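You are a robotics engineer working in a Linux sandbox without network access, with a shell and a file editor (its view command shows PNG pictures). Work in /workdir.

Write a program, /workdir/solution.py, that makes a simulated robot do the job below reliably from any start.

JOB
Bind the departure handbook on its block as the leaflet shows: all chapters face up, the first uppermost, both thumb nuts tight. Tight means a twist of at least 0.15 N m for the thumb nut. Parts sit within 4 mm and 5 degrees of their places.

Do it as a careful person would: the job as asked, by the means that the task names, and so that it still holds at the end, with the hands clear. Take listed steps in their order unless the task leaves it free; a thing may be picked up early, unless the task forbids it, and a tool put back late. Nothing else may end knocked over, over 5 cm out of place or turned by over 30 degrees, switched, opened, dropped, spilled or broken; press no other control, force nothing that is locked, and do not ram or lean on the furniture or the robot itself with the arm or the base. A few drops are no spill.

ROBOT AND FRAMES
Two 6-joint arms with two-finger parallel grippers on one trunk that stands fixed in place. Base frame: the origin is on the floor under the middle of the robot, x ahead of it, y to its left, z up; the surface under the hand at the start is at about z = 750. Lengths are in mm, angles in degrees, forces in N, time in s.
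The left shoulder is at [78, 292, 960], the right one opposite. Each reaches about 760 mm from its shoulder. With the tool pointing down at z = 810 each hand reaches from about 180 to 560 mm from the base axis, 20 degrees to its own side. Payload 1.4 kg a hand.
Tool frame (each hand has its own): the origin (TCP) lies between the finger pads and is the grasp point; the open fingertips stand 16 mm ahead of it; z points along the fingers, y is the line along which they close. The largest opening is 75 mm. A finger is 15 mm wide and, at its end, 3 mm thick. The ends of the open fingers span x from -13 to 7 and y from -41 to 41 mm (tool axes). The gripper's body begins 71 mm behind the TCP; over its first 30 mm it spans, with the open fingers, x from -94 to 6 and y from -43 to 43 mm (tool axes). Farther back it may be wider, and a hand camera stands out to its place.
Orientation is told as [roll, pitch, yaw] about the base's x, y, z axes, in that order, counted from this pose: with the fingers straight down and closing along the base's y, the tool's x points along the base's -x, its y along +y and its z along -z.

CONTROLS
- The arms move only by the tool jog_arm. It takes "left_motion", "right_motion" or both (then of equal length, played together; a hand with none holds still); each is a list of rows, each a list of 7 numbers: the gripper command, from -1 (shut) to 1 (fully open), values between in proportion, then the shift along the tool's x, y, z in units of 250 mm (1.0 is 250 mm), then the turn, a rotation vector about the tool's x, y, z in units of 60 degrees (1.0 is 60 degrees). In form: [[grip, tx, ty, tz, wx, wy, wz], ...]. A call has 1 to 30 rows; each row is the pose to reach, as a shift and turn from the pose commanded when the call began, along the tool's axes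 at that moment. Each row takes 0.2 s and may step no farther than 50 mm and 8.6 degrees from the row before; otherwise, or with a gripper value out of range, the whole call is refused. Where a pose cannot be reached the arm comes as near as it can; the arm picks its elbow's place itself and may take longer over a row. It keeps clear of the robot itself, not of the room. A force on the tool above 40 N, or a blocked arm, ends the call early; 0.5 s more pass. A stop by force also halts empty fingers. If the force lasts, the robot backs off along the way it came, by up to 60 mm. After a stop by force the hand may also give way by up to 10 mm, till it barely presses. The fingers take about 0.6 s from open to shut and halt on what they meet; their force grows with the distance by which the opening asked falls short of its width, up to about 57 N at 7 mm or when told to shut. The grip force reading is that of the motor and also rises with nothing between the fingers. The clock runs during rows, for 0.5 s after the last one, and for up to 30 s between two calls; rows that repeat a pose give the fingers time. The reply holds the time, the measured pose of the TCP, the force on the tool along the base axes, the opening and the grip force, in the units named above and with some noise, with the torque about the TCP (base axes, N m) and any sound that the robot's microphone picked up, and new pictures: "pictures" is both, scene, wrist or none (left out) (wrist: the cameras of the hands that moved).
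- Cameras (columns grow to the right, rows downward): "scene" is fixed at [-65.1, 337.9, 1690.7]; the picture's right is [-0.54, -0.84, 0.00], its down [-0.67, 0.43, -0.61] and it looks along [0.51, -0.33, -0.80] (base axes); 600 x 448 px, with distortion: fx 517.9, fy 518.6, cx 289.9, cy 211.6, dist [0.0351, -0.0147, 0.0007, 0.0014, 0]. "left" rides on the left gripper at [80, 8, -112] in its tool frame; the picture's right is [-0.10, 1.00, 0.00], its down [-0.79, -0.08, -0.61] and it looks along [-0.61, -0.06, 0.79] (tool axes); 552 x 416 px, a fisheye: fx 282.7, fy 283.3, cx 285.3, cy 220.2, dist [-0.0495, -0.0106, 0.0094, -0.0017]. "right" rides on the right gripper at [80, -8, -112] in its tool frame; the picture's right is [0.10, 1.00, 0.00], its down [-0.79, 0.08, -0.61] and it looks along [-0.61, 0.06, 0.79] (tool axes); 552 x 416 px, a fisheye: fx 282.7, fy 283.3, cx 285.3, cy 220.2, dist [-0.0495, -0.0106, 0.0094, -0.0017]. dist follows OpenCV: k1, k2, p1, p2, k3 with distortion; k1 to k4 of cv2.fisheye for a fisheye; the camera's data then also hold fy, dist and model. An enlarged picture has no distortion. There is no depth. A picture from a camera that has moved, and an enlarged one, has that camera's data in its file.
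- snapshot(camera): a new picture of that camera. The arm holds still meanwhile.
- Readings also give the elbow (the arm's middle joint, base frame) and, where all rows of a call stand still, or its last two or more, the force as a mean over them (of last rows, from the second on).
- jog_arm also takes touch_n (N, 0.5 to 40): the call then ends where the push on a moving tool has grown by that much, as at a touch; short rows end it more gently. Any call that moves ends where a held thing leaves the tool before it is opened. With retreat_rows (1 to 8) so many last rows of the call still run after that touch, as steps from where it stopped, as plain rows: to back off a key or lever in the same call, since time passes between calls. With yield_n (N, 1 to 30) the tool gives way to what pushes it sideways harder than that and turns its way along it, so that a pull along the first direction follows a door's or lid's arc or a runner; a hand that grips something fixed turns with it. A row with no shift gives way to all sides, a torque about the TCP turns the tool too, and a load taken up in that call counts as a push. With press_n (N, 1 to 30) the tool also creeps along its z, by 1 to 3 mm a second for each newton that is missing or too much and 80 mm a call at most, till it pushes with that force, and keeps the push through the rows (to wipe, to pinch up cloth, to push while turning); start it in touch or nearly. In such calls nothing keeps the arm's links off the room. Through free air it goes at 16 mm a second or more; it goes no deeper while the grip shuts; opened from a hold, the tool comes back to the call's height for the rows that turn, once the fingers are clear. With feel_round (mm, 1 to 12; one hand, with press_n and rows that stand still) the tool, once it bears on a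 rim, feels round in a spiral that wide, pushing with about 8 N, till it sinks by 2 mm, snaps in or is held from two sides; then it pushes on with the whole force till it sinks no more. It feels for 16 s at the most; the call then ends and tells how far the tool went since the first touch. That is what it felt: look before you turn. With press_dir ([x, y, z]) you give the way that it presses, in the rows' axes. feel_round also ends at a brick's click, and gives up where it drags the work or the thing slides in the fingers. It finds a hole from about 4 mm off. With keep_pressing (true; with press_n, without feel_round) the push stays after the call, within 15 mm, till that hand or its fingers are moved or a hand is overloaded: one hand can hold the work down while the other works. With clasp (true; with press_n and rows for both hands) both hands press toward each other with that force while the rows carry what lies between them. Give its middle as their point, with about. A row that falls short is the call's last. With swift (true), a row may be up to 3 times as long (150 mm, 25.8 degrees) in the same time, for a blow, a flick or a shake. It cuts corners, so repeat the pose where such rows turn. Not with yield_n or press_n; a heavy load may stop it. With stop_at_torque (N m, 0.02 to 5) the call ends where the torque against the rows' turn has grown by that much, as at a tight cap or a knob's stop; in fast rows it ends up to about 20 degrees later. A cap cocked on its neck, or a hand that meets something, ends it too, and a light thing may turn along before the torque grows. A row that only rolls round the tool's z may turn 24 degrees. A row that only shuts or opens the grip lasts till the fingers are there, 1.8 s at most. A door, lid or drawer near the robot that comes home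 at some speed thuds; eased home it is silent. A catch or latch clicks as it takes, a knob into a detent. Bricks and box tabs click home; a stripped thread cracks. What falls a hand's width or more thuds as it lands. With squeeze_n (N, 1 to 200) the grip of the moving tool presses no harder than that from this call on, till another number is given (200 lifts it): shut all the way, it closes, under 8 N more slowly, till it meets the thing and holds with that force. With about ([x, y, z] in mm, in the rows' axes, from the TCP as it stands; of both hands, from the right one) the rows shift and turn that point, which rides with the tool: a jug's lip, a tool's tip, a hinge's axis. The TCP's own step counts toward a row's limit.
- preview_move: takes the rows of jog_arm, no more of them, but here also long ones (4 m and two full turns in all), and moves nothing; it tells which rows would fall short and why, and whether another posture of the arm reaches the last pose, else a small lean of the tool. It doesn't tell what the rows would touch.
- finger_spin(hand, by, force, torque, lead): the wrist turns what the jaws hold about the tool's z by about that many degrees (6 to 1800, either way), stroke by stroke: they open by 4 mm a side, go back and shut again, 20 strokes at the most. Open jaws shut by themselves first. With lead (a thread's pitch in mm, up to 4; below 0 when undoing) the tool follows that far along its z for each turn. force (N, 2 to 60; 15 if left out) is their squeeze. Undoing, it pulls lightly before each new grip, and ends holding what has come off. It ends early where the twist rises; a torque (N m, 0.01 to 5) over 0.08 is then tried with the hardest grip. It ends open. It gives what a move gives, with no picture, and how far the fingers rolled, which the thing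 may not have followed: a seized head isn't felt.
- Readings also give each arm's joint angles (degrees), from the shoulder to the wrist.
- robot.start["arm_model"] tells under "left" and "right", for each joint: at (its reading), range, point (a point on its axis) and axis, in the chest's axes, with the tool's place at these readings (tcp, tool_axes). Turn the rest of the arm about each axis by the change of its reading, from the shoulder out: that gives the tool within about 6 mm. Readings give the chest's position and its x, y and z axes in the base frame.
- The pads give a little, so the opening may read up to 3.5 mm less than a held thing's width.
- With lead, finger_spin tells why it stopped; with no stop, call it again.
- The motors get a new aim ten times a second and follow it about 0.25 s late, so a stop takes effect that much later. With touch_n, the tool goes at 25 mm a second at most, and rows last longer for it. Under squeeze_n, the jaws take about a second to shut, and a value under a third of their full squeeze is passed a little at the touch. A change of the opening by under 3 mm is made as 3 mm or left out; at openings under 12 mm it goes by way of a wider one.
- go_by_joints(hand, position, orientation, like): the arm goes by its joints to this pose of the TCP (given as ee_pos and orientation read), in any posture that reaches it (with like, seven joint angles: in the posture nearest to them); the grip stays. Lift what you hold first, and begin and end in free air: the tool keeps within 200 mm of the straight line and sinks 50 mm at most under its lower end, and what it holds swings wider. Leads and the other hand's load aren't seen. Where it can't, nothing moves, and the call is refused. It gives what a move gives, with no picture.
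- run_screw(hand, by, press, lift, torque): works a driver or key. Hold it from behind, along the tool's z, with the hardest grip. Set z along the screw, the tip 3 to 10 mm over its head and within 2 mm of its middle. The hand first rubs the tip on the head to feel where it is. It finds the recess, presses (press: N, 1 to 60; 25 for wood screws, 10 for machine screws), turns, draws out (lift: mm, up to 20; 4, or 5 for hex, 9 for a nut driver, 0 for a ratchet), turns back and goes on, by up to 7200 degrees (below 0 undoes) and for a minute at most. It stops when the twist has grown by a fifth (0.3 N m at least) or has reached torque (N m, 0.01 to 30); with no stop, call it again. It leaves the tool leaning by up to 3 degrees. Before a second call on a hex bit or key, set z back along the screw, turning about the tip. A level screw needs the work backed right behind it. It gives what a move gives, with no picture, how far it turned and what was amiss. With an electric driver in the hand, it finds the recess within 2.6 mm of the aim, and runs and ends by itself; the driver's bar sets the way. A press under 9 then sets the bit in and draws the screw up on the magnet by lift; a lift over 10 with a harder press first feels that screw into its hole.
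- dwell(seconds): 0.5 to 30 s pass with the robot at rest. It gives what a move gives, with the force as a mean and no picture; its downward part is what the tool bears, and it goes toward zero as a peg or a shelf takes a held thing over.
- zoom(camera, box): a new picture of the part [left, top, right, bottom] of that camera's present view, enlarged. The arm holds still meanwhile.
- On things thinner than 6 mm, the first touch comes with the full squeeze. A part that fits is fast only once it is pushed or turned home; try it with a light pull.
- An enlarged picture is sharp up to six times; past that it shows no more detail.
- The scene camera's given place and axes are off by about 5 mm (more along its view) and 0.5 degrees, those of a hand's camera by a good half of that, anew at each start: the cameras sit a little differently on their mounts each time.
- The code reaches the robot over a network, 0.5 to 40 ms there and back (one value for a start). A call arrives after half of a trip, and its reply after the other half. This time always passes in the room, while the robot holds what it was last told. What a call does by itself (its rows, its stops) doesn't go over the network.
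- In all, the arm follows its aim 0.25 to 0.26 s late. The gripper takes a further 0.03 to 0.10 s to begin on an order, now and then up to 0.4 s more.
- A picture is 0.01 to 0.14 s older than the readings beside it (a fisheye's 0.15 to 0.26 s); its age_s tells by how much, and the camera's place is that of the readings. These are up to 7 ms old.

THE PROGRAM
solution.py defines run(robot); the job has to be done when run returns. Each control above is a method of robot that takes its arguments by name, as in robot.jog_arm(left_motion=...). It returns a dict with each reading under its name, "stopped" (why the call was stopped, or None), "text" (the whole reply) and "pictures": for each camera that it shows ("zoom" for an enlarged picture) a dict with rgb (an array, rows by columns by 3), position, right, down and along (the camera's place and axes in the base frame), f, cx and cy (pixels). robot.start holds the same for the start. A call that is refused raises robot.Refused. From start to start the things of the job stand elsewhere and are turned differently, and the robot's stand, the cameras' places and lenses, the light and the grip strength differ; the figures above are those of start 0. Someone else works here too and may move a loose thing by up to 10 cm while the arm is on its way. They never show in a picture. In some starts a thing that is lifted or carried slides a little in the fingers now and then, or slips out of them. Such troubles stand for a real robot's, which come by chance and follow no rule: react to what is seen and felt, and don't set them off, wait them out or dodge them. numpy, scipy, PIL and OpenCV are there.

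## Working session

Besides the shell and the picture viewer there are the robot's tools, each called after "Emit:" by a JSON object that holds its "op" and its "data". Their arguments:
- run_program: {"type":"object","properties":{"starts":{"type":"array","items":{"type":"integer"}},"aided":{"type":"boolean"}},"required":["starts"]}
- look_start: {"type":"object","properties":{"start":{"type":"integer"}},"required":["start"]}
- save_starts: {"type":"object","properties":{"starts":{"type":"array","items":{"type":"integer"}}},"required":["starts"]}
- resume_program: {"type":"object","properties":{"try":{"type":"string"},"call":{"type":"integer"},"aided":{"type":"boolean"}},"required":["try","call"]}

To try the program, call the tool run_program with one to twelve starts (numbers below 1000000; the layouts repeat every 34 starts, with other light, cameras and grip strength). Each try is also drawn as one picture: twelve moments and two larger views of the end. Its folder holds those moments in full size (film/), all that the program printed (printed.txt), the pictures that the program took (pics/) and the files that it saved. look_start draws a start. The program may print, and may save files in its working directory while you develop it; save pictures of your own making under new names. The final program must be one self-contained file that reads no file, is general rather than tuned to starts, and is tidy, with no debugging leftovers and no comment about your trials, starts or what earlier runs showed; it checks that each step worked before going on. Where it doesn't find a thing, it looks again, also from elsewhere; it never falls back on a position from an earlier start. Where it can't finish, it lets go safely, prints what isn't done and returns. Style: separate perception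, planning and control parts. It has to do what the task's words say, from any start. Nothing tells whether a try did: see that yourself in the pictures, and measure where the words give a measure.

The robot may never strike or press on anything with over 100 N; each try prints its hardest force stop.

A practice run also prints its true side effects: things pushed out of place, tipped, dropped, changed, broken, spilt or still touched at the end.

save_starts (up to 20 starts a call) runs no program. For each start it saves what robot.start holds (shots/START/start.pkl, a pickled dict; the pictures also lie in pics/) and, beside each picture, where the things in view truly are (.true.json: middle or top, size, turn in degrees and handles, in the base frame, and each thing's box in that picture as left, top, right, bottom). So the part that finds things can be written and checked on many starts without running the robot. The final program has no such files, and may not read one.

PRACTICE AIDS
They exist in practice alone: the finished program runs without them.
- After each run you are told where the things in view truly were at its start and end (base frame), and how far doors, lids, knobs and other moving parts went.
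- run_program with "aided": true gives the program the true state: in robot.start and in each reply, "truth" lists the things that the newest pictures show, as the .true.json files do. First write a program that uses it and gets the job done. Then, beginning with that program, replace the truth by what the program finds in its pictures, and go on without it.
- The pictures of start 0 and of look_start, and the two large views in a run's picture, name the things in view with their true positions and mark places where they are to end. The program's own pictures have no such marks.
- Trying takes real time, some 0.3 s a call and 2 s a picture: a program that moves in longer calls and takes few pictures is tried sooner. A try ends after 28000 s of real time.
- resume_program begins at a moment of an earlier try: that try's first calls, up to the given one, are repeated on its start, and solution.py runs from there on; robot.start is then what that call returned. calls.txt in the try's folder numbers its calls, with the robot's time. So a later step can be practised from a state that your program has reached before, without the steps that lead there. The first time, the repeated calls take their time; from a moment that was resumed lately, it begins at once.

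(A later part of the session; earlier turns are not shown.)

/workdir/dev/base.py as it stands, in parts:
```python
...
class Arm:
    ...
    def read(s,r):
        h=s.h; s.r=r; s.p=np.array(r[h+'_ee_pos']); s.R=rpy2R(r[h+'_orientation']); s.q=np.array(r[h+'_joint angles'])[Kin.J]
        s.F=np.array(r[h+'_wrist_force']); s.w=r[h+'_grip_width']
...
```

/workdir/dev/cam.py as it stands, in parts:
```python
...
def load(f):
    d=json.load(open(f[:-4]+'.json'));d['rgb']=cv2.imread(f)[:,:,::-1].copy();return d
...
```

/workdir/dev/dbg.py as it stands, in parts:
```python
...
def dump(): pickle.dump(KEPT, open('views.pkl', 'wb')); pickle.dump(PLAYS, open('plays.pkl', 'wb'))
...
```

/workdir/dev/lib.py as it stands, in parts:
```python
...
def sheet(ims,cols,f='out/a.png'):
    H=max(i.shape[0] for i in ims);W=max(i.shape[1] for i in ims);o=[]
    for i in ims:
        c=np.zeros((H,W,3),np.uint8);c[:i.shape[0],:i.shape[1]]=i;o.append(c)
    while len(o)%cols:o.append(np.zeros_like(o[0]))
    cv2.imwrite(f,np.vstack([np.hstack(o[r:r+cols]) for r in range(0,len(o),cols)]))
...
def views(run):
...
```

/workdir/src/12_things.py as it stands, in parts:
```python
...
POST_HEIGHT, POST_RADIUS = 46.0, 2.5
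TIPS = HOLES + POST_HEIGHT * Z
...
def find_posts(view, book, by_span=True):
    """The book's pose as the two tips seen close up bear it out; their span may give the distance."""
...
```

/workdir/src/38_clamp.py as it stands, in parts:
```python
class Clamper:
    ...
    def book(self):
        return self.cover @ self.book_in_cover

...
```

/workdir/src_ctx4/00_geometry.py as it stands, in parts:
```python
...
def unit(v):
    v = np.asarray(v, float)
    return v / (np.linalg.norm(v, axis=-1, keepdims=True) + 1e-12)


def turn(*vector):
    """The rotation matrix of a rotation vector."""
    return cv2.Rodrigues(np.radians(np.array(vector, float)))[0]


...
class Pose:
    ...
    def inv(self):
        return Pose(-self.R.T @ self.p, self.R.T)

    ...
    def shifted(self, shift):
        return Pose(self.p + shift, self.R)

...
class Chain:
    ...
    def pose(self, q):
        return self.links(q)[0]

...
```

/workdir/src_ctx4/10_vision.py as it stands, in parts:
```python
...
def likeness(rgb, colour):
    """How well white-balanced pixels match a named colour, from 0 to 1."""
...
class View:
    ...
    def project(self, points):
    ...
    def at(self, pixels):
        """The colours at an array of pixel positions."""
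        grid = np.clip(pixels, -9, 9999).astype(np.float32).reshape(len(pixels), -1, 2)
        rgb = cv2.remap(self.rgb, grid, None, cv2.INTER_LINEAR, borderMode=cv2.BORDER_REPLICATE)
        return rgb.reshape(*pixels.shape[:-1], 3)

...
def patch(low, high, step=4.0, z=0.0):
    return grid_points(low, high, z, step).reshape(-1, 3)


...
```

View /workdir/out/a.png

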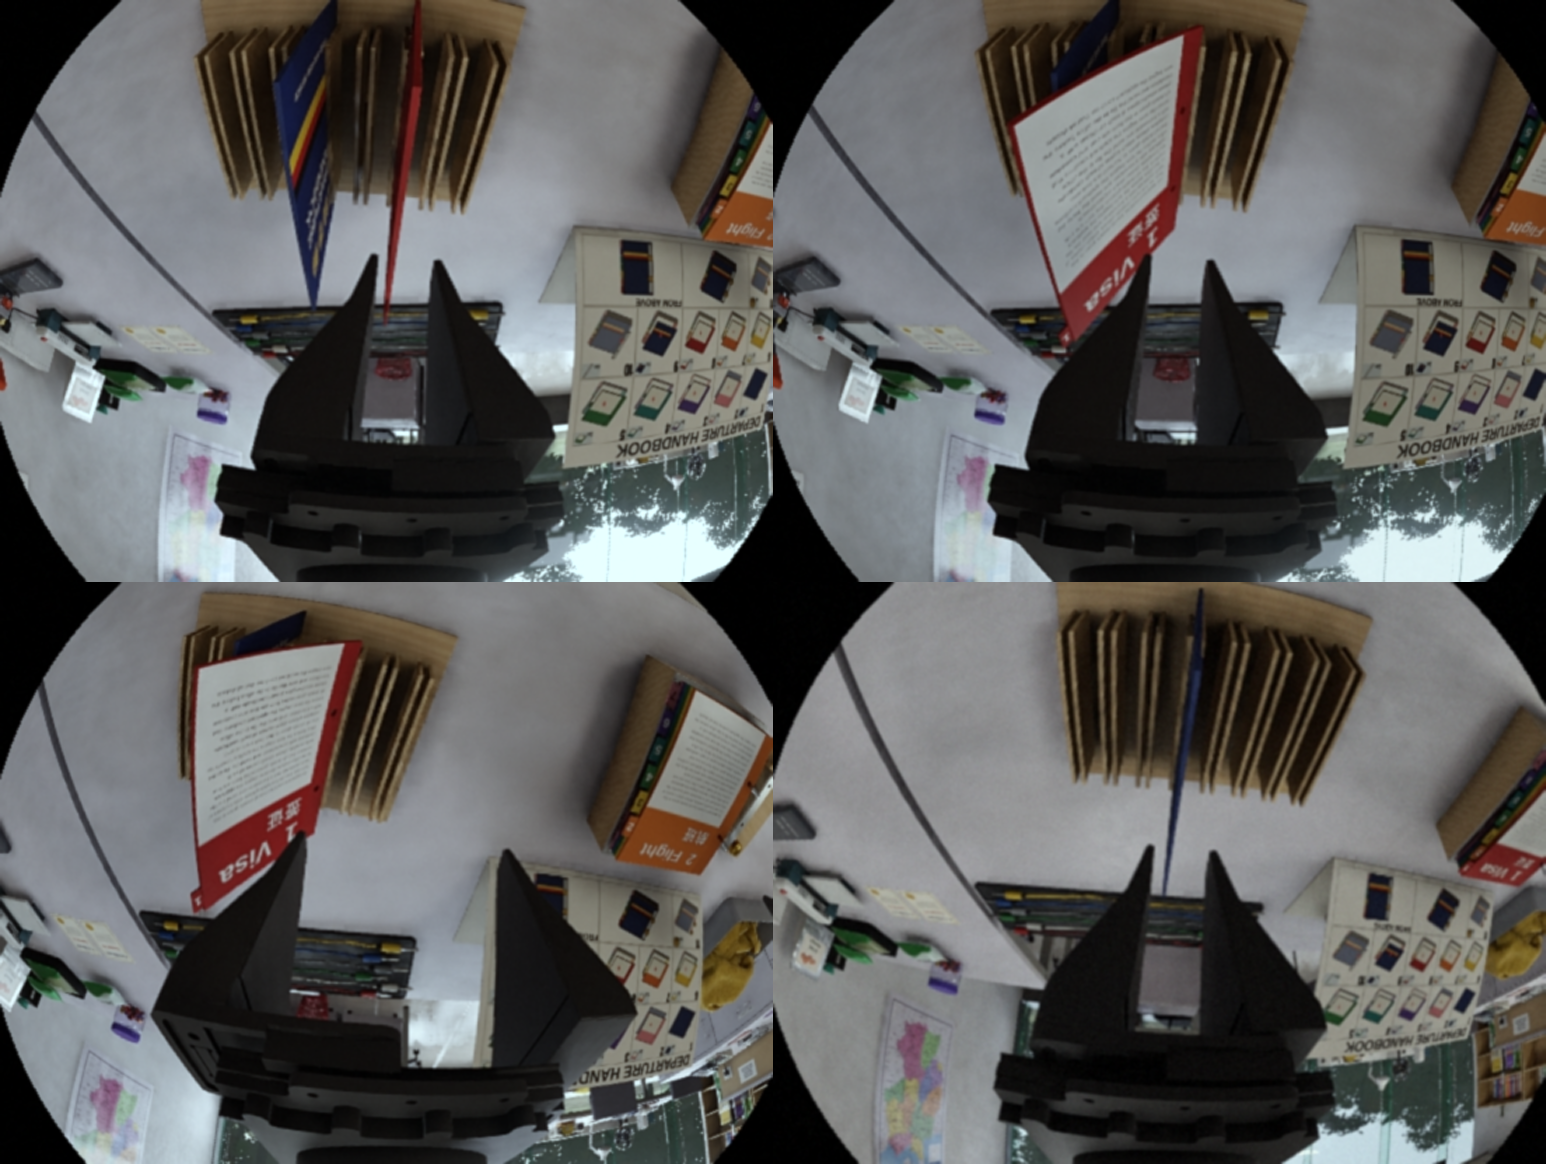

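```bash
cd /workdir && for s in 36 95 69 38 43; do echo "#### $s"; grep -v "trim\|torque grew\|^spots\| cover " runs/030_start$s/log.txt | grep -B5 -A4 "TROUBLE the left arm was\|TROUBLE the fingers\|TROUBLE the thumb" | grep -v REPLY | cut -c1-120; done
```

```text
#### 36
stroke 1955 False 23.8 [4.67 3.33 9.51] 1.46 [-0.13 -0.16 0.1 ] 1927 []
shut 24.1 [-0.9 -0.4 -0.1] [-0.2 -0.1 -0.3]
stroke 2172 False 24.1 [7.01 7.89 9.65] 1.83 [-0.06 0.14 0.18] 1975 []
shut 24.5 [0. -0.2 0.2] [0.2 -0.1 -0.1]
TROUBLE the left arm was stopped: stopped in row 12 (left hand): the held thing left the tool; the commanded pose is now
seated [0.6 -0.7 1.8] [1.8 0.6 -0. ] 0.85
shut 24.1 [0.4 0.1 1.1] [0. -0.2 0. ]
stroke 218 False 23.1 [8.98 8.55 10.94] 2.53 [-0.07 0.13 0.16] 2086 []
shut 23.8 [-0.9 -0.5 -1.8] [0.2 0. -0.3]
#### 95
board [394.7 334.8 755.9] [-0.1 -0. -7.3] 0.99
nut [346.47 349.36 770.51] 5.83 0.91
nut [341.01 341.32 766.43] 1.71 1.0 yaw 67.29 lean 0.0
shut 23.0 [-0.7 0.1 -1.5] [0.1 -0.1 -0.7]
TROUBLE the left arm was stopped: stopped in row 8 (left hand): the held thing left the tool; the commanded pose is now 
seated [0. 0.2 5.5] [-0.1 -0.1 -0. ] 0.21
board [397.7 336.6 755.6] [-0. -0. -6.8] 0.99
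nut [345.28 349.12 769.53] 7.46 0.91
nut [337.48 339.46 766.65] 1.39 0.86 yaw 61.53 lean 0.0
--
stroke 1720 False 23.9 [6.85 -0.19 10.66] 1.94 [-0.02 0.08 0.14] 1356 []
shut 24.2 [-1.5 0.2 0.2] [-0.1 -0.2 -0.4]
stroke 1935 False 24.2 [6.24 -0.6 9.5 ] 1.03 [-0.11 -0.02 0.19] 1402 []
shut 23.9 [-1.4 -0.3 -0.5] [0.1 -0.2 -0.2]
TROUBLE the left arm was stopped: stopped in row 12 (left hand): the held thing left the tool; the commanded pose is now
seated [-0.5 -0.7 1.5] [1.8 -0.2 -0. ] 0.87
shut 24.2 [-0.7 0.4 0. ] [-0.3 -0.2 0.1]
stroke 45 True 24.2 [-0.45 0.75 7.69] 1.55 [0. -0.18 0.03] 1491 []
shut 23.5 [-0.1 -0. -1.3] [0. 0. -0.3]
--
===== screw on the far thumb nut 681.9 1578
board [396.8 338.1 756.2] [-0. -0. -6.9] 1.0
board [398.5 343.4 755.7] [-0. -0. -7.] 0.96
board [400. 328.9 755.6] [0.4 0.3 -7.1] 0.98
nut [314.81 250.95 761.7 ] 0.35 0.99
TROUBLE the thumb nut is not where it was seen
board [397.3 338.6 756.3] [0.1 0.1 -6.8] 1.0
board [398. 343.7 755.8] [0. 0. -7.] 1.0
board [400.1 328.9 755.7] [0.2 0.3 -7.1] 0.96
nut [249.47 242.46 760.8 ] 0.26 0.94
--
stroke 1961 False 24.2 [7.59 1.8 10.25] 1.69 [-0.1 -0.11 0.15] 2073 []
shut 23.9 [-0.3 -0.2 0.2] [0.2 -0. -0.2]
stroke 2179 False 23.0 [13.62 8.16 10.94] 2.77 [0.01 0.05 0.17] 2125 []
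shut 24.4 [-0.7 -0.6 0. ] [-0.1 -0. 0. ]
TROUBLE the left arm was stopped: stopped in row 10 (left hand): the held thing left the tool; the commanded pose is now
seated [0.2 -0.5 1.8] [2. -0. -0.] 0.88
shut 24.2 [-0.6 -0.3 -0.1] [0.3 -0.2 0.1]
stroke 45 True 23.9 [1.54 2.73 8.05] 0.75 [-0.05 -0.17 0.04] 2210 []
shut 23.7 [-1.1 -0.5 0.4] [-0.2 -0. -0.1]
#### 69
shut 24.1 [0.4 0.3 0.2] [0. 0.3 -0.2]
stroke 437 False 24.1 [-0.43 3.81 6.38] 0.05 [-0.17 -0.08 0.15] 1638 []
shut 23.8 [0.9 0. 0.2] [0. 0.1 0.1]
stroke 656 False 23.8 [-0.15 4.42 6.71] 0.28 [-0.05 0.12 0.16] 1691 []
shut 27.9 [0.2 0.1 -0.7] [0. -0. -0.3]
TROUBLE the fingers missed the thumb nut
seated [0.3 -0.7 5.2] [1.7 0.3 -0. ] 0.86
shut 24.1 [0.6 -0. -1.7] [-0.1 0. 0.2]
stroke 219 False 24.1 [0.06 2.45 7.97] 0.15 [-0.2 -0.17 0.15] 1761 []
shut 23.8 [-0.4 0.6 -1.1] [-0. 0.4 -0.2]
#### 38
shut 24.1 [1.5 0.4 -1.6] [0. 0.2 0.2]
stroke 1519 False 24.1 [6.73 2.82 8.67] 1.43 [-0.09 -0.07 0.08] 1325 []
shut 23.8 [-0.8 0.2 1.3] [-0.3 -0. -0.1]
stroke 1736 False 23.5 [6.03 2.75 6.75] 1.42 [-0.13 -0.09 0.11] 1381 []
shut 27.7 [0.3 -0.6 -1.7] [0.2 0.2 -0.2]
TROUBLE the fingers missed the thumb nut
seated [-0. -0.8 2.1] [1.6 0.1 -0. ] 0.88
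shut 24.1 [0.6 0.2 0.5] [0.1 0.1 -0.2]
stroke 217 False 24.1 [6.6 2.63 7.43] 1.52 [-0.01 0.02 0.13] 1464 []
shut 23.8 [0.1 0.3 -0.5] [-0.2 0.1 -0. ]
#### 43
DOWN [0. 0. 0.] [-1.31 -0.02 -6.94] [-0.5 0. 2. ]
strip lies [-0.6 -1.3 2.2] [-0. 0.1 0.8] 0.96
===== screw on the near thumb nut 558.8 1350
board [405.9 355. 757.6] [-0.4 0.3 -1.8] 1.0
nut [365.96 432.56 761.5 ] 12.27 0.91
TROUBLE the thumb nut is not where it was seen
board [405.6 355.8 757.5] [-0.3 0. -1.8] 1.0
nut [386.06 516.37 759.63] 1.35 0.97
nut [382.73 512.61 759.08] 1.05 0.95 yaw 50.85 lean 0.0
shut 23.3 [-1.1 0.9 -0.5] [0.2 -0.1 -0.2]
--
shut 24.0 [-1.1 -0.7 -1.5] [0.2 0. -0.1]
stroke 1525 False 24.0 [3.96 2.65 10.97] 0.99 [-0.13 -0.16 0.13] 2328 []
shut 23.8 [-0.2 -0.6 -1.3] [-0. 0.2 -0.2]
stroke 1742 False 24.0 [4.16 3.55 10.95] 0.68 [-0.09 -0.09 0.13] 2369 []
shut 27.9 [-0.7 -1.7 -1.8] [0.4 0.4 -0.7]
TROUBLE the fingers missed the thumb nut
seated [0.6 -0.9 2.5] [1.7 0.5 -0. ] 0.8
shut 24.0 [-1.4 -1.2 -0.3] [-0.3 0.5 -0.4]
stroke 218 False 24.2 [4.06 2.89 10.23] 1.07 [-0.13 -0.11 0.15] 2428 []
shut 23.8 [-0.1 -0.7 -1.7] [0.2 0.4 -0.4]
```

```bash
cd /workdir && for s in 37 43; do echo "#### $s"; grep -v "^spots\| cover " runs/030_start$s/log.txt | grep -B62 -A22 "TROUBLE the .* does not go" | grep -v "REPLY\|^   *miss\|^miss" | sed 's/ bias.*//' | cut -c1-150 | awk 'NR<=16 || NR>36'; done
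```

```text
#### 37
trim [0.9 0.8 1.2 0.7 -0.5 -0.2] [0. 0. -0.24 0. 0. 0. ] [0.04 0. -0.64 -0.28 0.06 0.01]
align 304.4 [3.4 1.6 9.8] [-8. -0.2 0.2] 0.92
trim [-1.8 -1.3 -4.8 0. 0.2 -0.2] [0. 0.24 0.38 0. 0. 0. ] [0.03 0.23 0.87 -0.08 -0. 0.07]
align 306.6 [-0.1 -1.2 3.1] [-8.6 0.5 0.3] 0.99
trim [1.7 1.3 1.9 0.6 -0.5 -0.2] [0. 0. -0.42 0. 0. -0.16] [0.01 -0.09 -0.25 0.03 0.01 -0.23]
align 308.8 [0.8 -0.5 4.1] [-8.6 0.2 0.3] 0.98
down 311.2 [0.3 -0.9 1. ] [-8.7 1.3 0.3] 0.99
align 312.9 [0.6 -0.7 2.7] [-8.5 1. 0.2] 0.98
down 315.3 [0.3 -0.9 0.9] [-8.8 1.3 0.3] 0.99
align 316.9 [0.6 -0.7 2.7] [-8.6 1. 0.2] 0.98
trim [0.3 1.6 2.4 0.6 -1. -0.2] [0.11 -0. -0.27 -0.29 0. -0.31] [0.14 -0.04 -0.18 -0.4 -0.07 -0.27]
align 319.2 [1.4 0. 5.4] [-8.4 0.3 0.3] 0.99
down 321.6 [0.3 -0.3 1.4] [-8.6 1.4 0.4] 0.99
align 323.2 [0.5 -0.1 2.6] [-8.5 1.3 0.3] 0.99
down 325.6 [0.3 -0.3 1.2] [-8.7 1.7 0.3] 0.98
align 327.3 [1.1 0.4 7. ] [-8. 0.8 0.3] 0.99
down 370.3 [-0.3 -0.4 -0.4] [-8.3 3.4 0.3] 0.96
align 371.9 [0.6 0.2 4.9] [-7.7 2.7 0.2] 0.97
down 374.3 [-0.3 -0.5 -0.4] [-8.3 3.4 0.3] 0.95
align 375.9 [0.3 -0. 3. ] [-8. 2.9 0.2] 0.97
down 378.4 [-0.2 -0.5 -0.5] [-8.3 3.5 0.3] 0.94
TROUBLE the flight chapter does not go onto the posts
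posts [1.3 -0.5 2.6] [0. 0. 1.9] 0.99
posts [-0.1 0. 0. ] [0. 0. 0.] 0.96
lies [0. 0. 0.] [0. 0. 0.] 0.0
hover 389.2 [0.7 -25. 39.6] [-7.9 -0.2 -0.1] 0.99
posts [-0. 0.1 0.4] [0. 0. 0.] 0.93
align 392.6 [0.6 -0.8 6.8] [-8.3 -0.4 0. ] 0.99
trim [0.4 0.9 -1.8 0.3 0.4 -0.1] [0. -0. -0.35 0.86 -0.11 0.2 ] [-0.07 0.01 -0.36 0.77 -0.05 0.08]
align 394.8 [2.4 -0.2 5.4] [-8.5 -0. -0.1] 0.98
trim [-1.5 0.2 -0.4 0.5 0. 0.1] [0. -0. -0. 0.13 -0.28 0. ] [-0.01 0.06 0.01 -0.07 -0.11 -0.01]
align 397.0 [2.1 -0.2 4.9] [-8.5 0. -0. ] 0.98
trim [-1.1 0.2 0.1 0.5 -0. 0. ] [0. 0. 0. 0. -0.22 0. ] [-0.02 -0.02 -0.03 0.05 -0.12 -0.01]
align 399.2 [1.7 -0.1 4.7] [-8.6 0. 0. ] 0.98
down 401.6 [-0.1 -1.4 -6.6] [-9.8 2. 0.2] 0.9
posts [0.1 -0.2 -1.6] [0. 0. 0.] 1.09
lies [-1.8 -0.5 1.9] [-0.2 0. -0.9] 0.95
===== put on the visa chapter 411.1 915
sorter [408.8 -305.8 903.2] [0.1 0.1 -10.1] 0.74 [0. 0. -0.] [0.1 0. 0.1] 0.86
sorter [405.4 -305.3 903.7] [0.3 -0.5 -10.6] 0.92 [-0. 0. -0.2] [0.1 0. 0. ] 0.88
#### 43
trim [1.7 0.9 1.9 0.6 -0.1 -0.2] [0. -0. -0.3 0. 0.12 0. ] [-0.09 -0. 0.22 -0.42 -0.01 -0.08]
align 359.9 [-2.2 -0.6 3.6] [-8.4 0. 0.4] 0.91
trim [3.2 0.7 1.4 0.4 -0. -0.3] [0. 0. -0.43 0.27 0.38 0. ] [0.06 0.1 -0.86 0.06 0.38 0.03]
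align 362.1 [2.3 1.6 9.2] [-8. -0.5 -0.1] 0.94
trim [-1.3 -1.2 -4.2 0. 0.5 0.1] [0. -0. 0.31 0.34 0. 0. ] [-0.07 -0.13 0.11 0.52 -0.21 -0.08]
align 364.4 [2.2 1.5 7. ] [-8.4 -0.2 -0.1] 0.98
trim [-1.3 -1.1 -2. 0.4 0.2 0.1] [0. 0. 0.35 0. 0. 0.19] [0.07 0.02 0.36 -0.18 0.07 0.19]
align 366.6 [0.9 0.4 5.1] [-8.5 0. -0. ] 0.96
down 369.1 [0.9 0.4 5. ] [-8.4 0. -0.1] 0.96
align 371.3 [1.3 0.7 7.9] [-8. -0.4 -0.1] 0.98
down 373.8 [0.9 0.4 5. ] [-8.4 -0. -0.1] 0.96
align 376.0 [0.9 0.3 5. ] [-8.5 -0. -0.1] 0.98
down 378.4 [1. 0.4 5. ] [-8.3 0. -0. ] 0.96
align 380.7 [1. 0.4 5. ] [-8.3 -0. -0. ] 0.97
down 383.1 [0.9 0.4 5. ] [-8.2 0.1 -0. ] 0.98
align 385.4 [0.9 0.4 5. ] [-8.3 0. -0. ] 0.97
trim [-2.2 0.3 -0.1 0.4 0.1 0.4] [0. 0. -0. 0.16 -0.42 0. ] [0.07 -0.04 -0.01 0.15 -0.12 -0.03]
align 418.4 [2. 0.3 5. ] [-8.5 -0.2 -0.3] 0.96
trim [-1.7 0.1 -0. 0.5 0.2 0.3] [0. 0. 0. 0.15 -0.32 0. ] [-0.01 0.11 -0.06 -0.05 -0.32 0.06]
align 420.6 [0.5 0.6 4.6] [-8.5 -0.1 -0. ] 0.95
down 423.1 [0.4 0.7 4.5] [-8.5 0.1 -0. ] 0.96
TROUBLE the visa chapter does not go onto the posts
posts [0.6 -0.4 4.5] [0. -0. 1.7] 1.0
posts [-0.7 -0.1 -4.4] [-0. 0. -1.4] 0.96
lies [0. 0. 0.] [0. 0. 0.] 0.0
hover 434.6 [0.1 -16.9 37.3] [-8.7 -0.7 -0.5] 1.0
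posts [0.2 -0. -1.6] [0. -0. 0.4] 0.88
align 437.7 [4.2 0.4 7.2] [-8.3 -0.8 -0.1] 0.96
trim [-3.1 0.1 -2.2 0.3 0.8 0.1] [0. 0.49 -0. -0. -0.48 0.92] [-0.11 0.55 -0.01 -0.11 -0.71 1.15]
align 439.3 [0.6 0.8 5.4] [-7.8 0.4 0.4] 0.92
down 441.8 [0.5 0.7 4.8] [-7.5 1.2 0.4] 0.94
align 444.0 [0.5 0.7 4.7] [-7.5 1.2 0.4] 0.94
trim [0.5 -0.9 0.3 -0.5 -1.2 -0.3] [0. -0. 0.27 -0.75 0.23 -0.82] [0.01 0. 0.54 -0.66 0.07 -1.28]
align 446.2 [-1.7 -0.9 1.4] [-8.3 -0. 0.7] 0.97
trim [2.8 0.5 3.7 0.3 -0. -0.6] [0. 0. -0.2 -0.22 0.4 0.6 ] [0.02 -0.02 -0.31 0.02 0.17 0.18]
align 448.5 [-0.5 -0. 3.6] [-8.1 -0.2 0.6] 0.94
trim [1.6 -0.3 1.4 0.1 0.2 -0.6] [0. -0. -0. 0. 0.33 0.58] [0.04 -0.01 0.02 0.09 0.14 0.1 ]
align 450.1 [0.6 -0.2 3.6] [-8.2 -0.1 0.3] 0.91
```

```bash
cd /workdir && cat > dev/t16.py <<'E'
exec(open('/workdir/dev/lib.py').read())
ims=[]
def tipim(v,book,k):
    c=v.project(book@TIPS[k])[0];sc=2.5
    im=cv2.resize(cv2.getRectSubPix(v.rgb[:,:,::-1].astype(np.uint8),(90,90),(float(c[0]),float(c[1]))),None,fx=sc,fy=sc,interpolation=cv2.INTER_CUBIC)
    for a in range(0,360,30):
        p=(v.project(book@(TIPS[k]-Z+turn(0,0,a)@X*2.5))[0]-c+45)*sc
        cv2.circle(im,(int(p[0]),int(p[1])),1,(0,255,0),-1)
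    return im
for r in sys.argv[1:]:
    V=[v for v in views(r) if v.tag=='posts' and 'book' in v.n]
    print(r,[ (round(v.n['book'].yaw,1),round(v.n['book'].p[2],1)) for v in V])
    y=np.array([v.n['book'].yaw for v in V]);i=np.abs(y-np.median(y)).argmax()
    for j in (0,i-1,i):ims+=[tipim(V[j],V[j].n['book'],k) for k in (0,1)]
sheet(ims,6)
E
python3 dev/t16.py 030_start37 030_start43 030_start52 029_start65 | sed 's/np.float64//g'
```

```text
030_start37 [(0.3, (812.2)), (0.2, (812.6)), (0.2, (812.2)), (0.2, (812.2)), (0.1, (811.4)), (0.1, (812.6)), (0.1, (811.8)), (0.2, (811.4)), (0.2, (811.4)), (-0.0, (812.6)), (0.2, (811.4)), (0.2, (812.6)), (0.2, (811.0)), (-1.6, (809.0)), (0.3, (811.6)), (0.3, (811.6)), (0.3, (812.0)), (0.3, (810.3)), (0.1, (811.2)), (0.3, (810.8)), (0.2, (812.4)), (-0.1, (811.2))]
030_start43 [(-1.8, (810.4)), (-1.8, (811.6)), (-1.8, (811.2)), (-1.8, (811.2)), (-1.8, (810.8)), (-2.0, (812.0)), (-1.9, (810.4)), (-2.1, (811.6)), (-1.9, (810.4)), (-2.0, (812.0)), (-1.8, (810.0)), (-1.7, (811.2)), (-1.8, (809.5)), (-3.5, (806.0)), (-1.8, (810.5)), (-3.3, (806.0)), (-2.8, (804.4)), (-1.5, (809.7)), (-1.7, (811.3)), (-1.8, (809.7))]
030_start52 [(1.3, (809.8)), (1.4, (810.2)), (1.4, (810.6)), (1.3, (810.6)), (1.2, (808.9)), (1.2, (810.6)), (1.3, (809.3)), (1.2, (810.6)), (1.4, (809.7)), (1.4, (810.6)), (1.5, (808.9)), (1.4, (810.2)), (1.4, (808.5)), (1.4, (810.6)), (1.5, (808.0)), (1.4, (810.1)), (1.7, (809.7))]
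029_start65 [(2.1, (819.3)), (2.3, (819.3)), (2.3, (818.5)), (2.3, (818.9)), (2.2, (818.5)), (2.2, (818.9)), (2.3, (818.5)), (2.2, (818.9)), (2.2, (818.5)), (2.3, (818.5)), (2.1, (818.1)), (2.4, (817.3)), (2.2, (817.7)), (2.4, (818.1)), (2.3, (818.1)), (2.4, (818.5)), (2.2, (818.5))]
```

View /workdir/out/a.png

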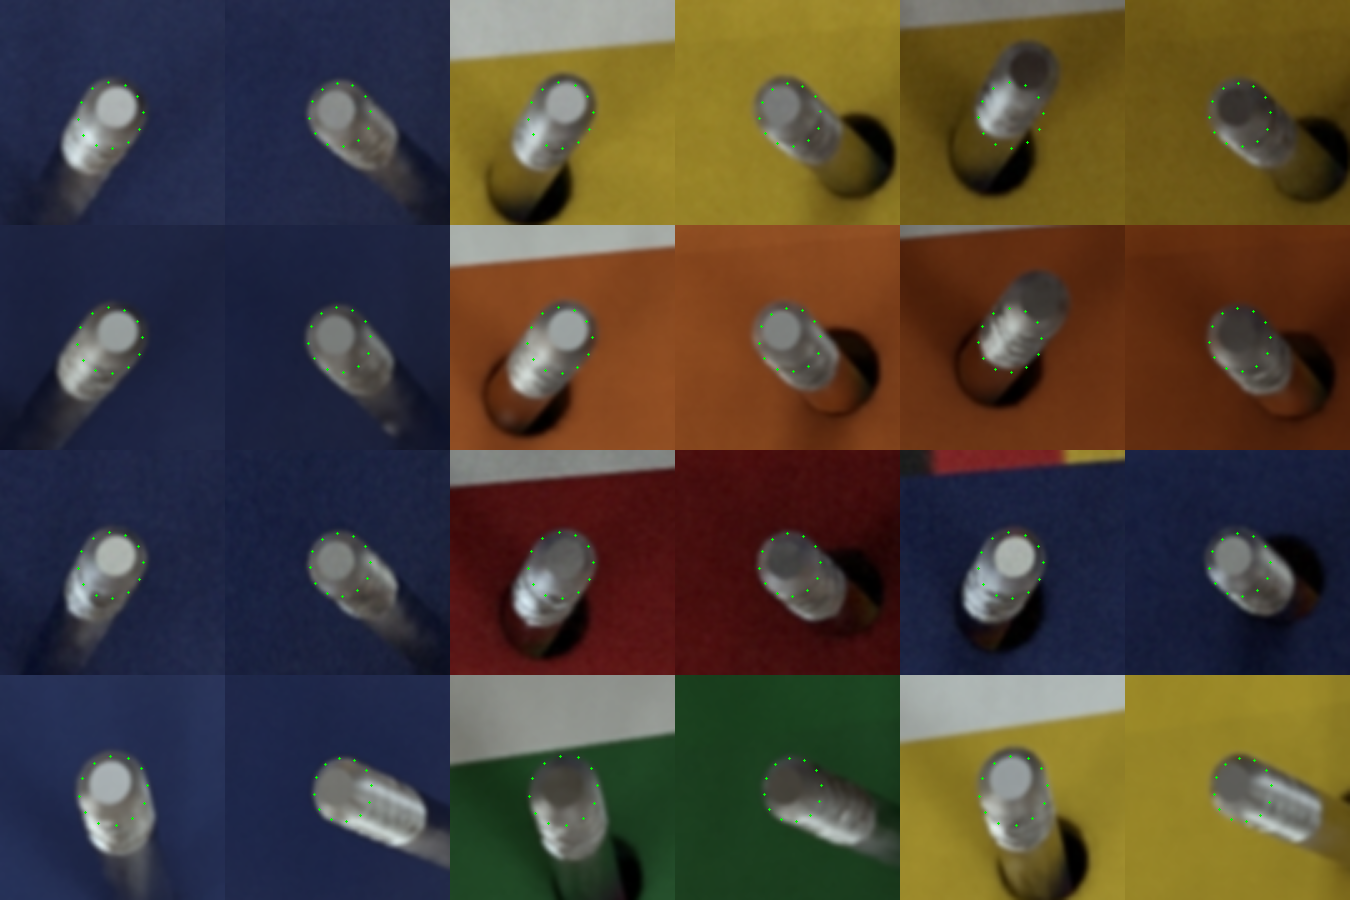

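```bash
cd /workdir && cat > dev/t17.py <<'E'
exec(open('/workdir/dev/lib.py').read())
import os
def chroma(rgb):
    r, g, b = np.moveaxis(np.log(rgb + 6.0), -1, 0)
    return np.stack([(r - g) / 2 ** 0.5, (r + g - 2 * b) / 6 ** 0.5],-1)
def mk(din,dout,k,wg,wc):
  def find_tip(view, frame, tip, extent=4.0):
    shifts = patch((-extent, -extent), (extent, extent), 0.15)
    away = unit((tip - frame.inv @ view.pose.p) * (1, 1, 0))
    normals = np.array([turn(0, 0, a) @ away for a in [*range(-90, 91, 10)] + [-90, 90] * 7])
    axis = tip - np.outer(np.r_[[1] * 19, np.repeat(np.arange(2.0, 9), 2)], Z)
    inside, outside = (view.at(view.project(frame @ (shifts[:, None] + axis + radius * normals))
                               .reshape(len(shifts), -1, 2))
                       for radius in (POST_RADIUS - din, POST_RADIUS + dout))
    si,so=(np.linalg.norm(chroma(c),axis=2) for c in (inside,outside))
    change = np.linalg.norm(inside - outside, axis=2)
    score = (wg*(so-si)/(so+si+k)+wc*change/(change+25)).mean(1)
    return tip + shifts[score.argmax()], score.max()
  return find_tip
if not os.path.exists('out/posts.pkl'):
    D={}
    for d in sorted(glob.glob('runs/029*')+glob.glob('runs/030*')):
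        r=d[5:];D[r]=[v for v in views(r) if 'book' in v.n and v.model is None]
    pickle.dump(D,open('out/posts.pkl','wb'))
D=pickle.load(open('out/posts.pkl','rb'))
for name,f in (('old',find_tip),('c',mk(.3,.4,.15,1,0)),('c2',mk(.2,.5,.15,1,0)),('c+',mk(.3,.4,.15,1,.3))):
    find_tip=f;out=[];allsc=[];mean=[];late=[]
    for r,V in D.items():
        P=[v for v in V if v.tag=='posts'];b0=P[0].n['book'];rows=[]
        for v in P[:14]:
            b,s=find_posts(v,b0);rows.append(np.r_[b0.inv@(b@TIPS.mean(0))-TIPS.mean(0),(b0.inv@b).yaw]);allsc.append(s)
        for v in V:
            if v.tag!='posts':
                b,s=find_posts(v,v.n['book'],False);late.append(np.r_[v.n['book'].inv@(b@TIPS.mean(0))-TIPS.mean(0),s])
        rows=np.array(rows);out.append(np.abs(rows-np.median(rows,0)).max(0));mean.append(np.median(rows,0))
    v=D['030_start37'][3];false=max(find_posts(v,v.n['book'].shifted(s))[1] for s in ((0,-8,0),(8,0,0),(0,9,0),(-9,-9,0)))
    print(name,'maxdev median',np.median(out,0),'worst',np.max(out,0),'offset',np.mean(mean,0),'score',np.percentile(allsc,[0,5,50]),'false',round(false,2),'strip view',np.mean(late,0),np.min(late,0)[3].round(2))
E
time python3 dev/t17.py
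```

```text
old maxdev median [0.52 0.51 1.49 0.32] worst [0.97 0.83 5.01 1.85] offset [-0.32 -0.36  0.   -0.  ] score [0.83 0.96 1.13] false 0.36 strip view [ 0.   -0.01 -0.    1.27] 1.21
c maxdev median [0.42 0.51 1.01 0.35] worst [1.   1.09 2.57 1.47] offset [-0.33 -0.33  0.13 -0.03] score [0.2  0.26 0.57] false 0.03 strip view [ 0.02 -0.04 -0.    0.57] 0.49
c2 maxdev median [0.41 0.53 0.83 0.33] worst [0.83 1.15 2.78 1.25] offset [-0.32 -0.31 -0.25 -0.06] score [0.18 0.24 0.56] false 0.03 strip view [-0.09  0.04 -0.    0.57] 0.49
c+ maxdev median [0.45 0.52 1.09 0.32] worst [0.9  1.01 3.17 1.31] offset [-0.33 -0.33  0.17 -0.05] score [0.43 0.45 0.78] false 0.13 strip view [ 0.03 -0.05 -0.    0.82] 0.72
real	0m46.459s
user	0m41.696s
sys	0m4.365s
```

```bash
cd /workdir && cat > dev/t18.py <<'E'
src=open('dev/t17.py').read();exec(src[:src.index("for name,f")])
def mk2(din,dout,k):
  # how much each side differs from the ground's colour
  def find_tip(view, frame, tip, extent=4.0):
    shifts = patch((-extent, -extent), (extent, extent), 0.15)
    away = unit((tip - frame.inv @ view.pose.p) * (1, 1, 0))
    normals = np.array([turn(0, 0, a) @ away for a in [*range(-90, 91, 10)] + [-90, 90] * 7])
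    axis = tip - np.outer(np.r_[[1] * 19, np.repeat(np.arange(2.0, 9), 2)], Z)
    inside, outside = (chroma(view.at(view.project(frame @ (shifts[:, None] + axis + radius * normals))
                               .reshape(len(shifts), -1, 2)))
                       for radius in (POST_RADIUS - din, POST_RADIUS + dout))
    ground=np.median(outside,(0,1));ground/=ground@ground
    score=(np.clip(outside@ground,0,k)-np.clip(inside@ground,0,k)).mean(1)
    return tip + shifts[score.argmax()], score.max()
  return find_tip
for name,f in (('old',find_tip),('c2',mk(.2,.5,.15,1,0)),('g',mk2(.3,.4,1)),('g2',mk2(.3,.5,.9))):
    find_tip=f;out=[];sc=[]
    for r,V in D.items():
        P=[v for v in V if v.tag=='posts']
        if len(P)!=17 and r not in('030_start43',):continue
        b0=P[0].n['book'];rows=[];ss=[]
        for v in P[:17]:
            b,s=find_posts(v,b0);rows.append(np.r_[b0.inv@(b@TIPS.mean(0))-TIPS.mean(0),(b0.inv@b).yaw]);ss.append(s)
        rows=np.array(rows);out.append(rows-np.median(rows,0));sc.append(ss)
    out=np.array(out);print(name,len(out));print(' z mean',out[:,:,2].mean(0).round(1));print(' z max ',np.abs(out[:,:,2]).max(0).round(1));print(' yaw max',np.abs(out[:,:,3]).max(0).round(1));print(' y mean',out[:,:,1].mean(0).round(1));print(' score min',np.min(sc,0))
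    v=D['030_start37'][1];print(max(find_posts(v,v.n['book'].shifted(s))[1] for s in ((0,-8,0),(8,0,0),(0,9,0),(-9,-9,0))))
E
time python3 dev/t18.py
```

```text
old 9
 z mean [-0.   0.4  0.2  0.3 -0.1  0.7 -0.4  0.5 -0.3  0.7 -1.  -0.2 -1.3 -0.6 -1.1 -0.5 -0.5]
 z max  [0.8 1.2 0.8 0.8 1.2 1.2 1.2 1.2 0.8 1.6 1.6 0.8 2.  4.8 1.7 5.2 1.6]
 yaw max [0.2 0.2 0.2 0.2 0.3 0.2 0.4 0.3 0.1 0.3 0.1 0.2 0.3 1.8 0.3 1.5 0.2]
 y mean [ 0.4  0.4  0.   0.1  0.   0.1 -0.  -0.   0.  -0.  -0.  -0.1 -0.   0.  -0.1 -0.1 -0.1]
 score min [1.22 1.14 1.07 0.98 1.12 1.09 1.11 1.11 1.14 1.09 1.   0.83 1.04 0.88 0.98 0.96 0.86]
0.32570574
c2 9
 z mean [ 0.2  0.6 -0.6 -0.3 -0.3  0.  -0.1  0.2  0.2  0.6 -0.6  0.2 -0.6  0.2 -0.2  0.4  0.2]
 z max  [0.8 0.8 1.2 0.8 0.4 0.4 0.4 0.8 0.8 0.8 1.2 0.4 1.2 0.4 0.8 0.8 0.8]
 yaw max [0.3 0.3 0.9 0.8 0.3 0.4 0.2 0.4 0.1 0.1 0.1 0.1 0.2 0.1 0.2 0.3 0.4]
 y mean [ 0.4  0.4  0.4  0.3  0.   0.2 -0.   0.  -0.  -0.  -0.1 -0.  -0.   0.  -0.1 -0.1 -0.2]
 score min [0.63 0.6  0.18 0.19 0.39 0.43 0.5  0.52 0.52 0.55 0.54 0.54 0.56 0.57 0.58 0.58 0.53]
0.03519769
g 9
 z mean [ 0.1  0.4 -0.2 -2.  -1.7 -4.  -0.3 -0.3 -0.3  0.  -0.1  0.1 -0.   0.3  0.1  0.4  0.5]
 z max  [ 0.8  0.8  0.8 10.5  7.9  9.9  0.8  0.8  0.4  0.4  0.4  0.4  0.8  0.4  0.4  0.8  1.2]
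 yaw max [0.4 0.3 1.2 2.4 2.7 2.3 0.4 0.9 0.4 0.4 0.2 0.2 0.2 0.1 0.2 0.2 0.3]
 y mean [ 0.4  0.4  0.3  0.4  0.1 -0.8 -0.  -0.   0.   0.  -0.1 -0.  -0.   0.  -0.1 -0.1 -0.1]
 score min [0.8  0.76 0.27 0.   0.32 0.   0.46 0.48 0.61 0.63 0.63 0.66 0.68 0.7  0.7  0.73 0.63]
0.02973496
g2 9
 z mean [ 0.2  0.3  0.  -3.  -1.7 -4.1 -0.1 -0.3 -0.2  0.1 -0.2  0.2 -0.1  0.2 -0.   0.4  0.3]
 z max  [ 0.4  0.4  0.8 11.   7.6 10.3  1.2  0.8  0.8  0.4  0.4  0.4  0.4  0.4  0.4  0.8  0.8]
 yaw max [0.4 0.3 1.3 2.3 2.6 2.5 0.3 0.8 0.4 0.3 0.2 0.2 0.2 0.1 0.2 0.2 0.2]
 y mean [ 0.4  0.4  0.3  0.2  0.1 -0.8 -0.   0.   0.   0.  -0.1 -0.  -0.   0.  -0.1 -0.  -0.1]
 score min [0.82 0.83 0.25 0.   0.28 0.   0.41 0.43 0.53 0.55 0.69 0.7  0.72 0.74 0.74 0.74 0.66]
0.027504137
real	0m31.512s
user	0m24.110s
sys	0m7.363s
```

```bash
cd /workdir && python3 - <<'E'
s=open('dev/t18.py').read()
i=s.index("def mk2");j=s.index("    find_tip=f")
s=s[:i]+'''def mk2(din,dout,w):
  def find_tip(view, frame, tip, extent=4.0):
    shifts = patch((-extent, -extent), (extent, extent), 0.15)
    away = unit((tip - frame.inv @ view.pose.p) * (1, 1, 0))
    normals = np.array([turn(0, 0, a) @ away for a in [*range(-90, 91, 10)] + [-90, 90] * 7])
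    axis = tip - np.outer(np.r_[[1] * 19, np.repeat(np.arange(2.0, 9), 2)], Z)
    inside, outside = (view.at(view.project(frame @ (shifts[:, None] + axis + radius * normals))
                               .reshape(len(shifts), -1, 2))
                       for radius in (POST_RADIUS - din, POST_RADIUS + dout))
    si,so=(np.linalg.norm(chroma(c),axis=2) for c in (inside,outside))
    change = np.linalg.norm(inside - outside, axis=2)
    grey = likeness(inside, "grey") - 0.5 * likeness(outside, "grey")
    score = (w[0]*(so-si)+w[1]*change/(change+25)+w[2]*grey).mean(1)
    return tip + shifts[score.argmax()], score.max()
  return find_tip
for name,f in [(w,mk2(.3,.45,w)) for w in ((1,1,0),(1,1,.5),(2,1,.3))]:
'''+s[j:].replace("r not in('030_start43',)","r not in('030_start43','030_start37')")
open('dev/t18.py','w').write(s)
E
python3 dev/t18.py
```

```text
(1, 1, 0) 10
 z mean [-0.2  0.2 -0.2 -0.2 -0.8  0.2 -0.2  0.2 -0.2  0.3 -0.2  0.3 -0.2  0.2  0.   0.3 -0.4]
 z max  [0.8 0.4 0.4 0.4 1.6 0.4 0.4 0.4 0.8 0.4 0.8 0.8 0.8 0.4 0.4 0.8 2. ]
 yaw max [0.2 0.2 0.2 0.3 0.3 0.2 0.2 0.2 0.2 0.2 0.2 0.1 0.1 0.2 0.2 0.3 0.3]
 y mean [ 0.4  0.4  0.2  0.2  0.   0.1 -0.   0.   0.  -0.  -0.1 -0.  -0.  -0.  -0.1 -0.1 -0.1]
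 score min [1.12 1.08 0.83 0.79 0.97 0.98 1.1  1.12 1.   1.01 1.05 1.06 1.37 1.39 1.44 1.41 1.06]
0.2925323
(1, 1, 0.5) 10
 z mean [-0.   0.3 -0.4 -0.2 -0.6  0.3 -0.   0.3 -0.2  0.4 -0.6  0.  -0.8  0.1 -0.4  0.2 -0.4]
 z max  [0.4 0.8 1.2 0.4 1.3 0.4 0.4 0.8 0.8 0.8 1.2 0.4 1.6 0.4 0.8 0.8 1.2]
 yaw max [0.2 0.2 0.3 0.2 0.3 0.2 0.3 0.2 0.2 0.2 0.2 0.1 0.3 0.2 0.3 0.2 0.2]
 y mean [ 0.4  0.4  0.1  0.2  0.   0.1 -0.   0.  -0.  -0.  -0.1 -0.  -0.1  0.  -0.1 -0.1 -0.1]
 score min [1.62 1.57 1.2  1.14 1.37 1.38 1.55 1.56 1.49 1.5  1.53 1.55 1.65 1.59 1.69 1.65 1.51]
0.3442092
(2, 1, 0.3) 10
 z mean [ 0.   0.3 -0.8 -0.3 -0.6  0.2 -0.2  0.2 -0.   0.3 -0.3  0.2 -0.4  0.2 -0.2  0.2  0. ]
 z max  [0.4 0.8 2.  0.8 1.3 0.4 0.4 0.4 0.4 0.8 0.8 0.4 0.8 0.4 0.4 0.8 1.2]
 yaw max [0.2 0.2 0.6 0.2 0.3 0.3 0.2 0.2 0.1 0.1 0.2 0.1 0.3 0.2 0.2 0.3 0.4]
 y mean [ 0.4  0.4  0.2  0.2  0.   0.2 -0.   0.  -0.  -0.  -0.1 -0.  -0.   0.  -0.1 -0.1 -0.1]
 score min [1.79 1.72 1.18 1.14 1.46 1.46 1.77 1.78 1.66 1.68 1.69 1.76 2.18 2.24 2.33 2.29 1.66]
0.34171078
```

```bash
cd /workdir && grep "^DOWN\|=====\|^held\|^posts.*\] [0-9.]* \[" runs/030_start48/log.txt | tail -22 | cut -c1-130; grep -v "trim" runs/030_start52/log.txt | grep -B5 -A8 "TROUBLE" | cut -c1-140; grep "^sorter" runs/030_start55/log.txt | cut -c1-60|tail -4; grep -c . runs/030_start55/log.txt; grep "^down\|=====" runs/030_start52/log.txt | sed 's/ bias.*//' | head -26
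```

```text
===== take the right hand away 356.1 718
===== put on the clamping strip 15.7 724
posts [2. 0.4 -29.5] [-0. -0. 0.6] 1.22 [-2.24 1.73 -0.02]
held [1.7 0.2 -0.6] [-0. 0.4 -0.1] 0.93
DOWN [0. 0. 0.] [0.64 -0.64 2.16] [-8.3 1.1 4.4]
held [1.6 0.3 -0.3] [-0.1 0.2 -0.1] 0.93
DOWN [0. 0. 0.] [0.66 -0.31 1.41] [-9.6 0.3 4.2]
held [1.5 0.1 -0.3] [-0. 0.3 -0. ] 0.94
DOWN [0. 1.3 0. ] [0.99 2.11 1.81] [-10.9 0.2 4.4]
held [1.8 0.3 -0.4] [-0.1 -0.3 -0.1] 0.96
DOWN [0. -1.3 0. ] [0.39 -0.98 2.38] [-6.7 0.7 4.1]
held [1.5 0.4 -0. ] [-0.1 -0.3 0. ] 0.96
DOWN [1.3 0. 0. ] [1.51 -0.04 1.46] [-9.8 1.2 3.6]
held [1.5 0. -0.2] [-0.1 -0.4 -0. ] 0.93
DOWN [-1.3 0. 0. ] [-1.92 -0.35 -7.82] [-3.5 0.6 1.1]
===== screw on the near thumb nut 465.9 1118
held [-0.28 0.44 12.48] 2.36 0.84
DOWN [0. 0. 0.] [-1.12 -0.62 -6.21] [-10.4 -1.4 3.3]
===== screw on the far thumb nut 680.4 1781
held [-0.62 0.33 13.74] 2.46 0.76
DOWN [0. 0. 0.] [-0.5 -0.03 -5.5 ] [-10.8 -1.5 2.1]
===== try both thumb nuts again 893.7 2369
===== take the right hand away 411.2 864
===== put on the clamping strip 16.8 869
board [568.7 379.2 757.4] [0. -0.9 29.4] 0.93
strip [579.2 357.5 773.6] [0. -1.1 29.4] 0.98
strip [576.3 352.9 772. ] [0.1 -1.5 29.7] 0.93
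TROUBLE the left arm does not reach [576. 353. 800.]
arrive cover [511.5 168.4 842.8] [0.5 -2.1 1.1] 0.93
arrive cover [509.6 167.8 843.3] [0.1 0. 1.1] 0.93
strip lies [-10. 21.8 0.1] [0. 0. 0.6] 0.49
board [562.3 377. 753.9] [-0.2 0.7 29.7] 0.89
strip [574.1 355.7 769.5] [-0.4 1. 29.6] 0.99
strip [574.4 353.3 771.4] [-0.3 0.5 29.7] 0.95
shut 16.8 [-0.2 2.4 -1.8] [0.4 -0.2 -0.3]
arrive cover [511.1 165.8 842.9] [0.1 0.4 1.1] 0.85
sorter [490.4 -209.6 898.5] [-1.3 -0.1 -7.6] 0.89 [0. 0. -0.
sorter [489.4 -205.6 892.6] [0.3 -0.6 -7.6] 0.94 [0. -0. 0.2
sorter [492. -205. 894.9] [0.7 0. -7.7] 0.8 [0. -0. -0.] [0.
sorter [492.1 -203.8 893.6] [0.2 0.1 -7.3] 0.9 [-0. 0. -0.2]
178
===== find the sorter and the book 1.5 1
===== put on the daily life chapter 5.2 25
down 50.6 [-1.2 -1.5 -10.5] [-10.3 2.5 0.5] 0.97
===== put on the enrolment chapter 60.7 105
down 103.2 [0.1 -1.4 -1.5] [-9.2 1.3 0.1] 0.96
down 107.1 [0.1 -1.4 -1.6] [-9.1 1.3 0.1] 0.96
down 111.0 [-0.5 -1.8 -5.4] [-9.7 1.9 0.1] 0.94
===== put on the insurance chapter 121.2 222
down 159.0 [-0.8 -1.2 -4.3] [-9.5 1.5 0.5] 0.97
===== put on the bank chapter 168.9 312
down 199.6 [0.1 -1.3 -2. ] [-9.6 0.8 -0. ] 0.93
down 203.5 [-0.3 -1.4 -3.7] [-9.8 1.1 0. ] 0.95
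===== put on the housing chapter 213.0 403
down 248.5 [-1.1 -0.9 -3.8] [-8.8 1.9 0.6] 0.98
===== put on the flight chapter 257.8 500
down 292.2 [-0.9 -1.2 -5.7] [-9.5 2.3 0.4] 0.9
===== put on the visa chapter 301.4 587
down 332.2 [-1.2 -1.2 -0.6] [-9.2 1.1 0.4] 0.94
down 336.1 [-1.2 -1.2 -0.6] [-9.2 1.2 0.3] 0.95
down 342.2 [-0.9 -1.3 -7.2] [-10.1 2.4 0.3] 0.9
===== put on the front cover 351.1 707
down 386.3 [-1. -1.3 -1.1] [-9.1 1.6 0.5] 0.97
down 390.2 [-1.2 -1.3 -1.2] [-9. 1.6 0.5] 0.97
down 396.3 [-0.3 -1.2 -2.8] [-9.6 1.4 0.5] 0.91
down 402.4 [-1.2 -1.1 -3.3] [-9.6 1.5 0.6] 0.93
===== take the right hand away 411.2 864
```

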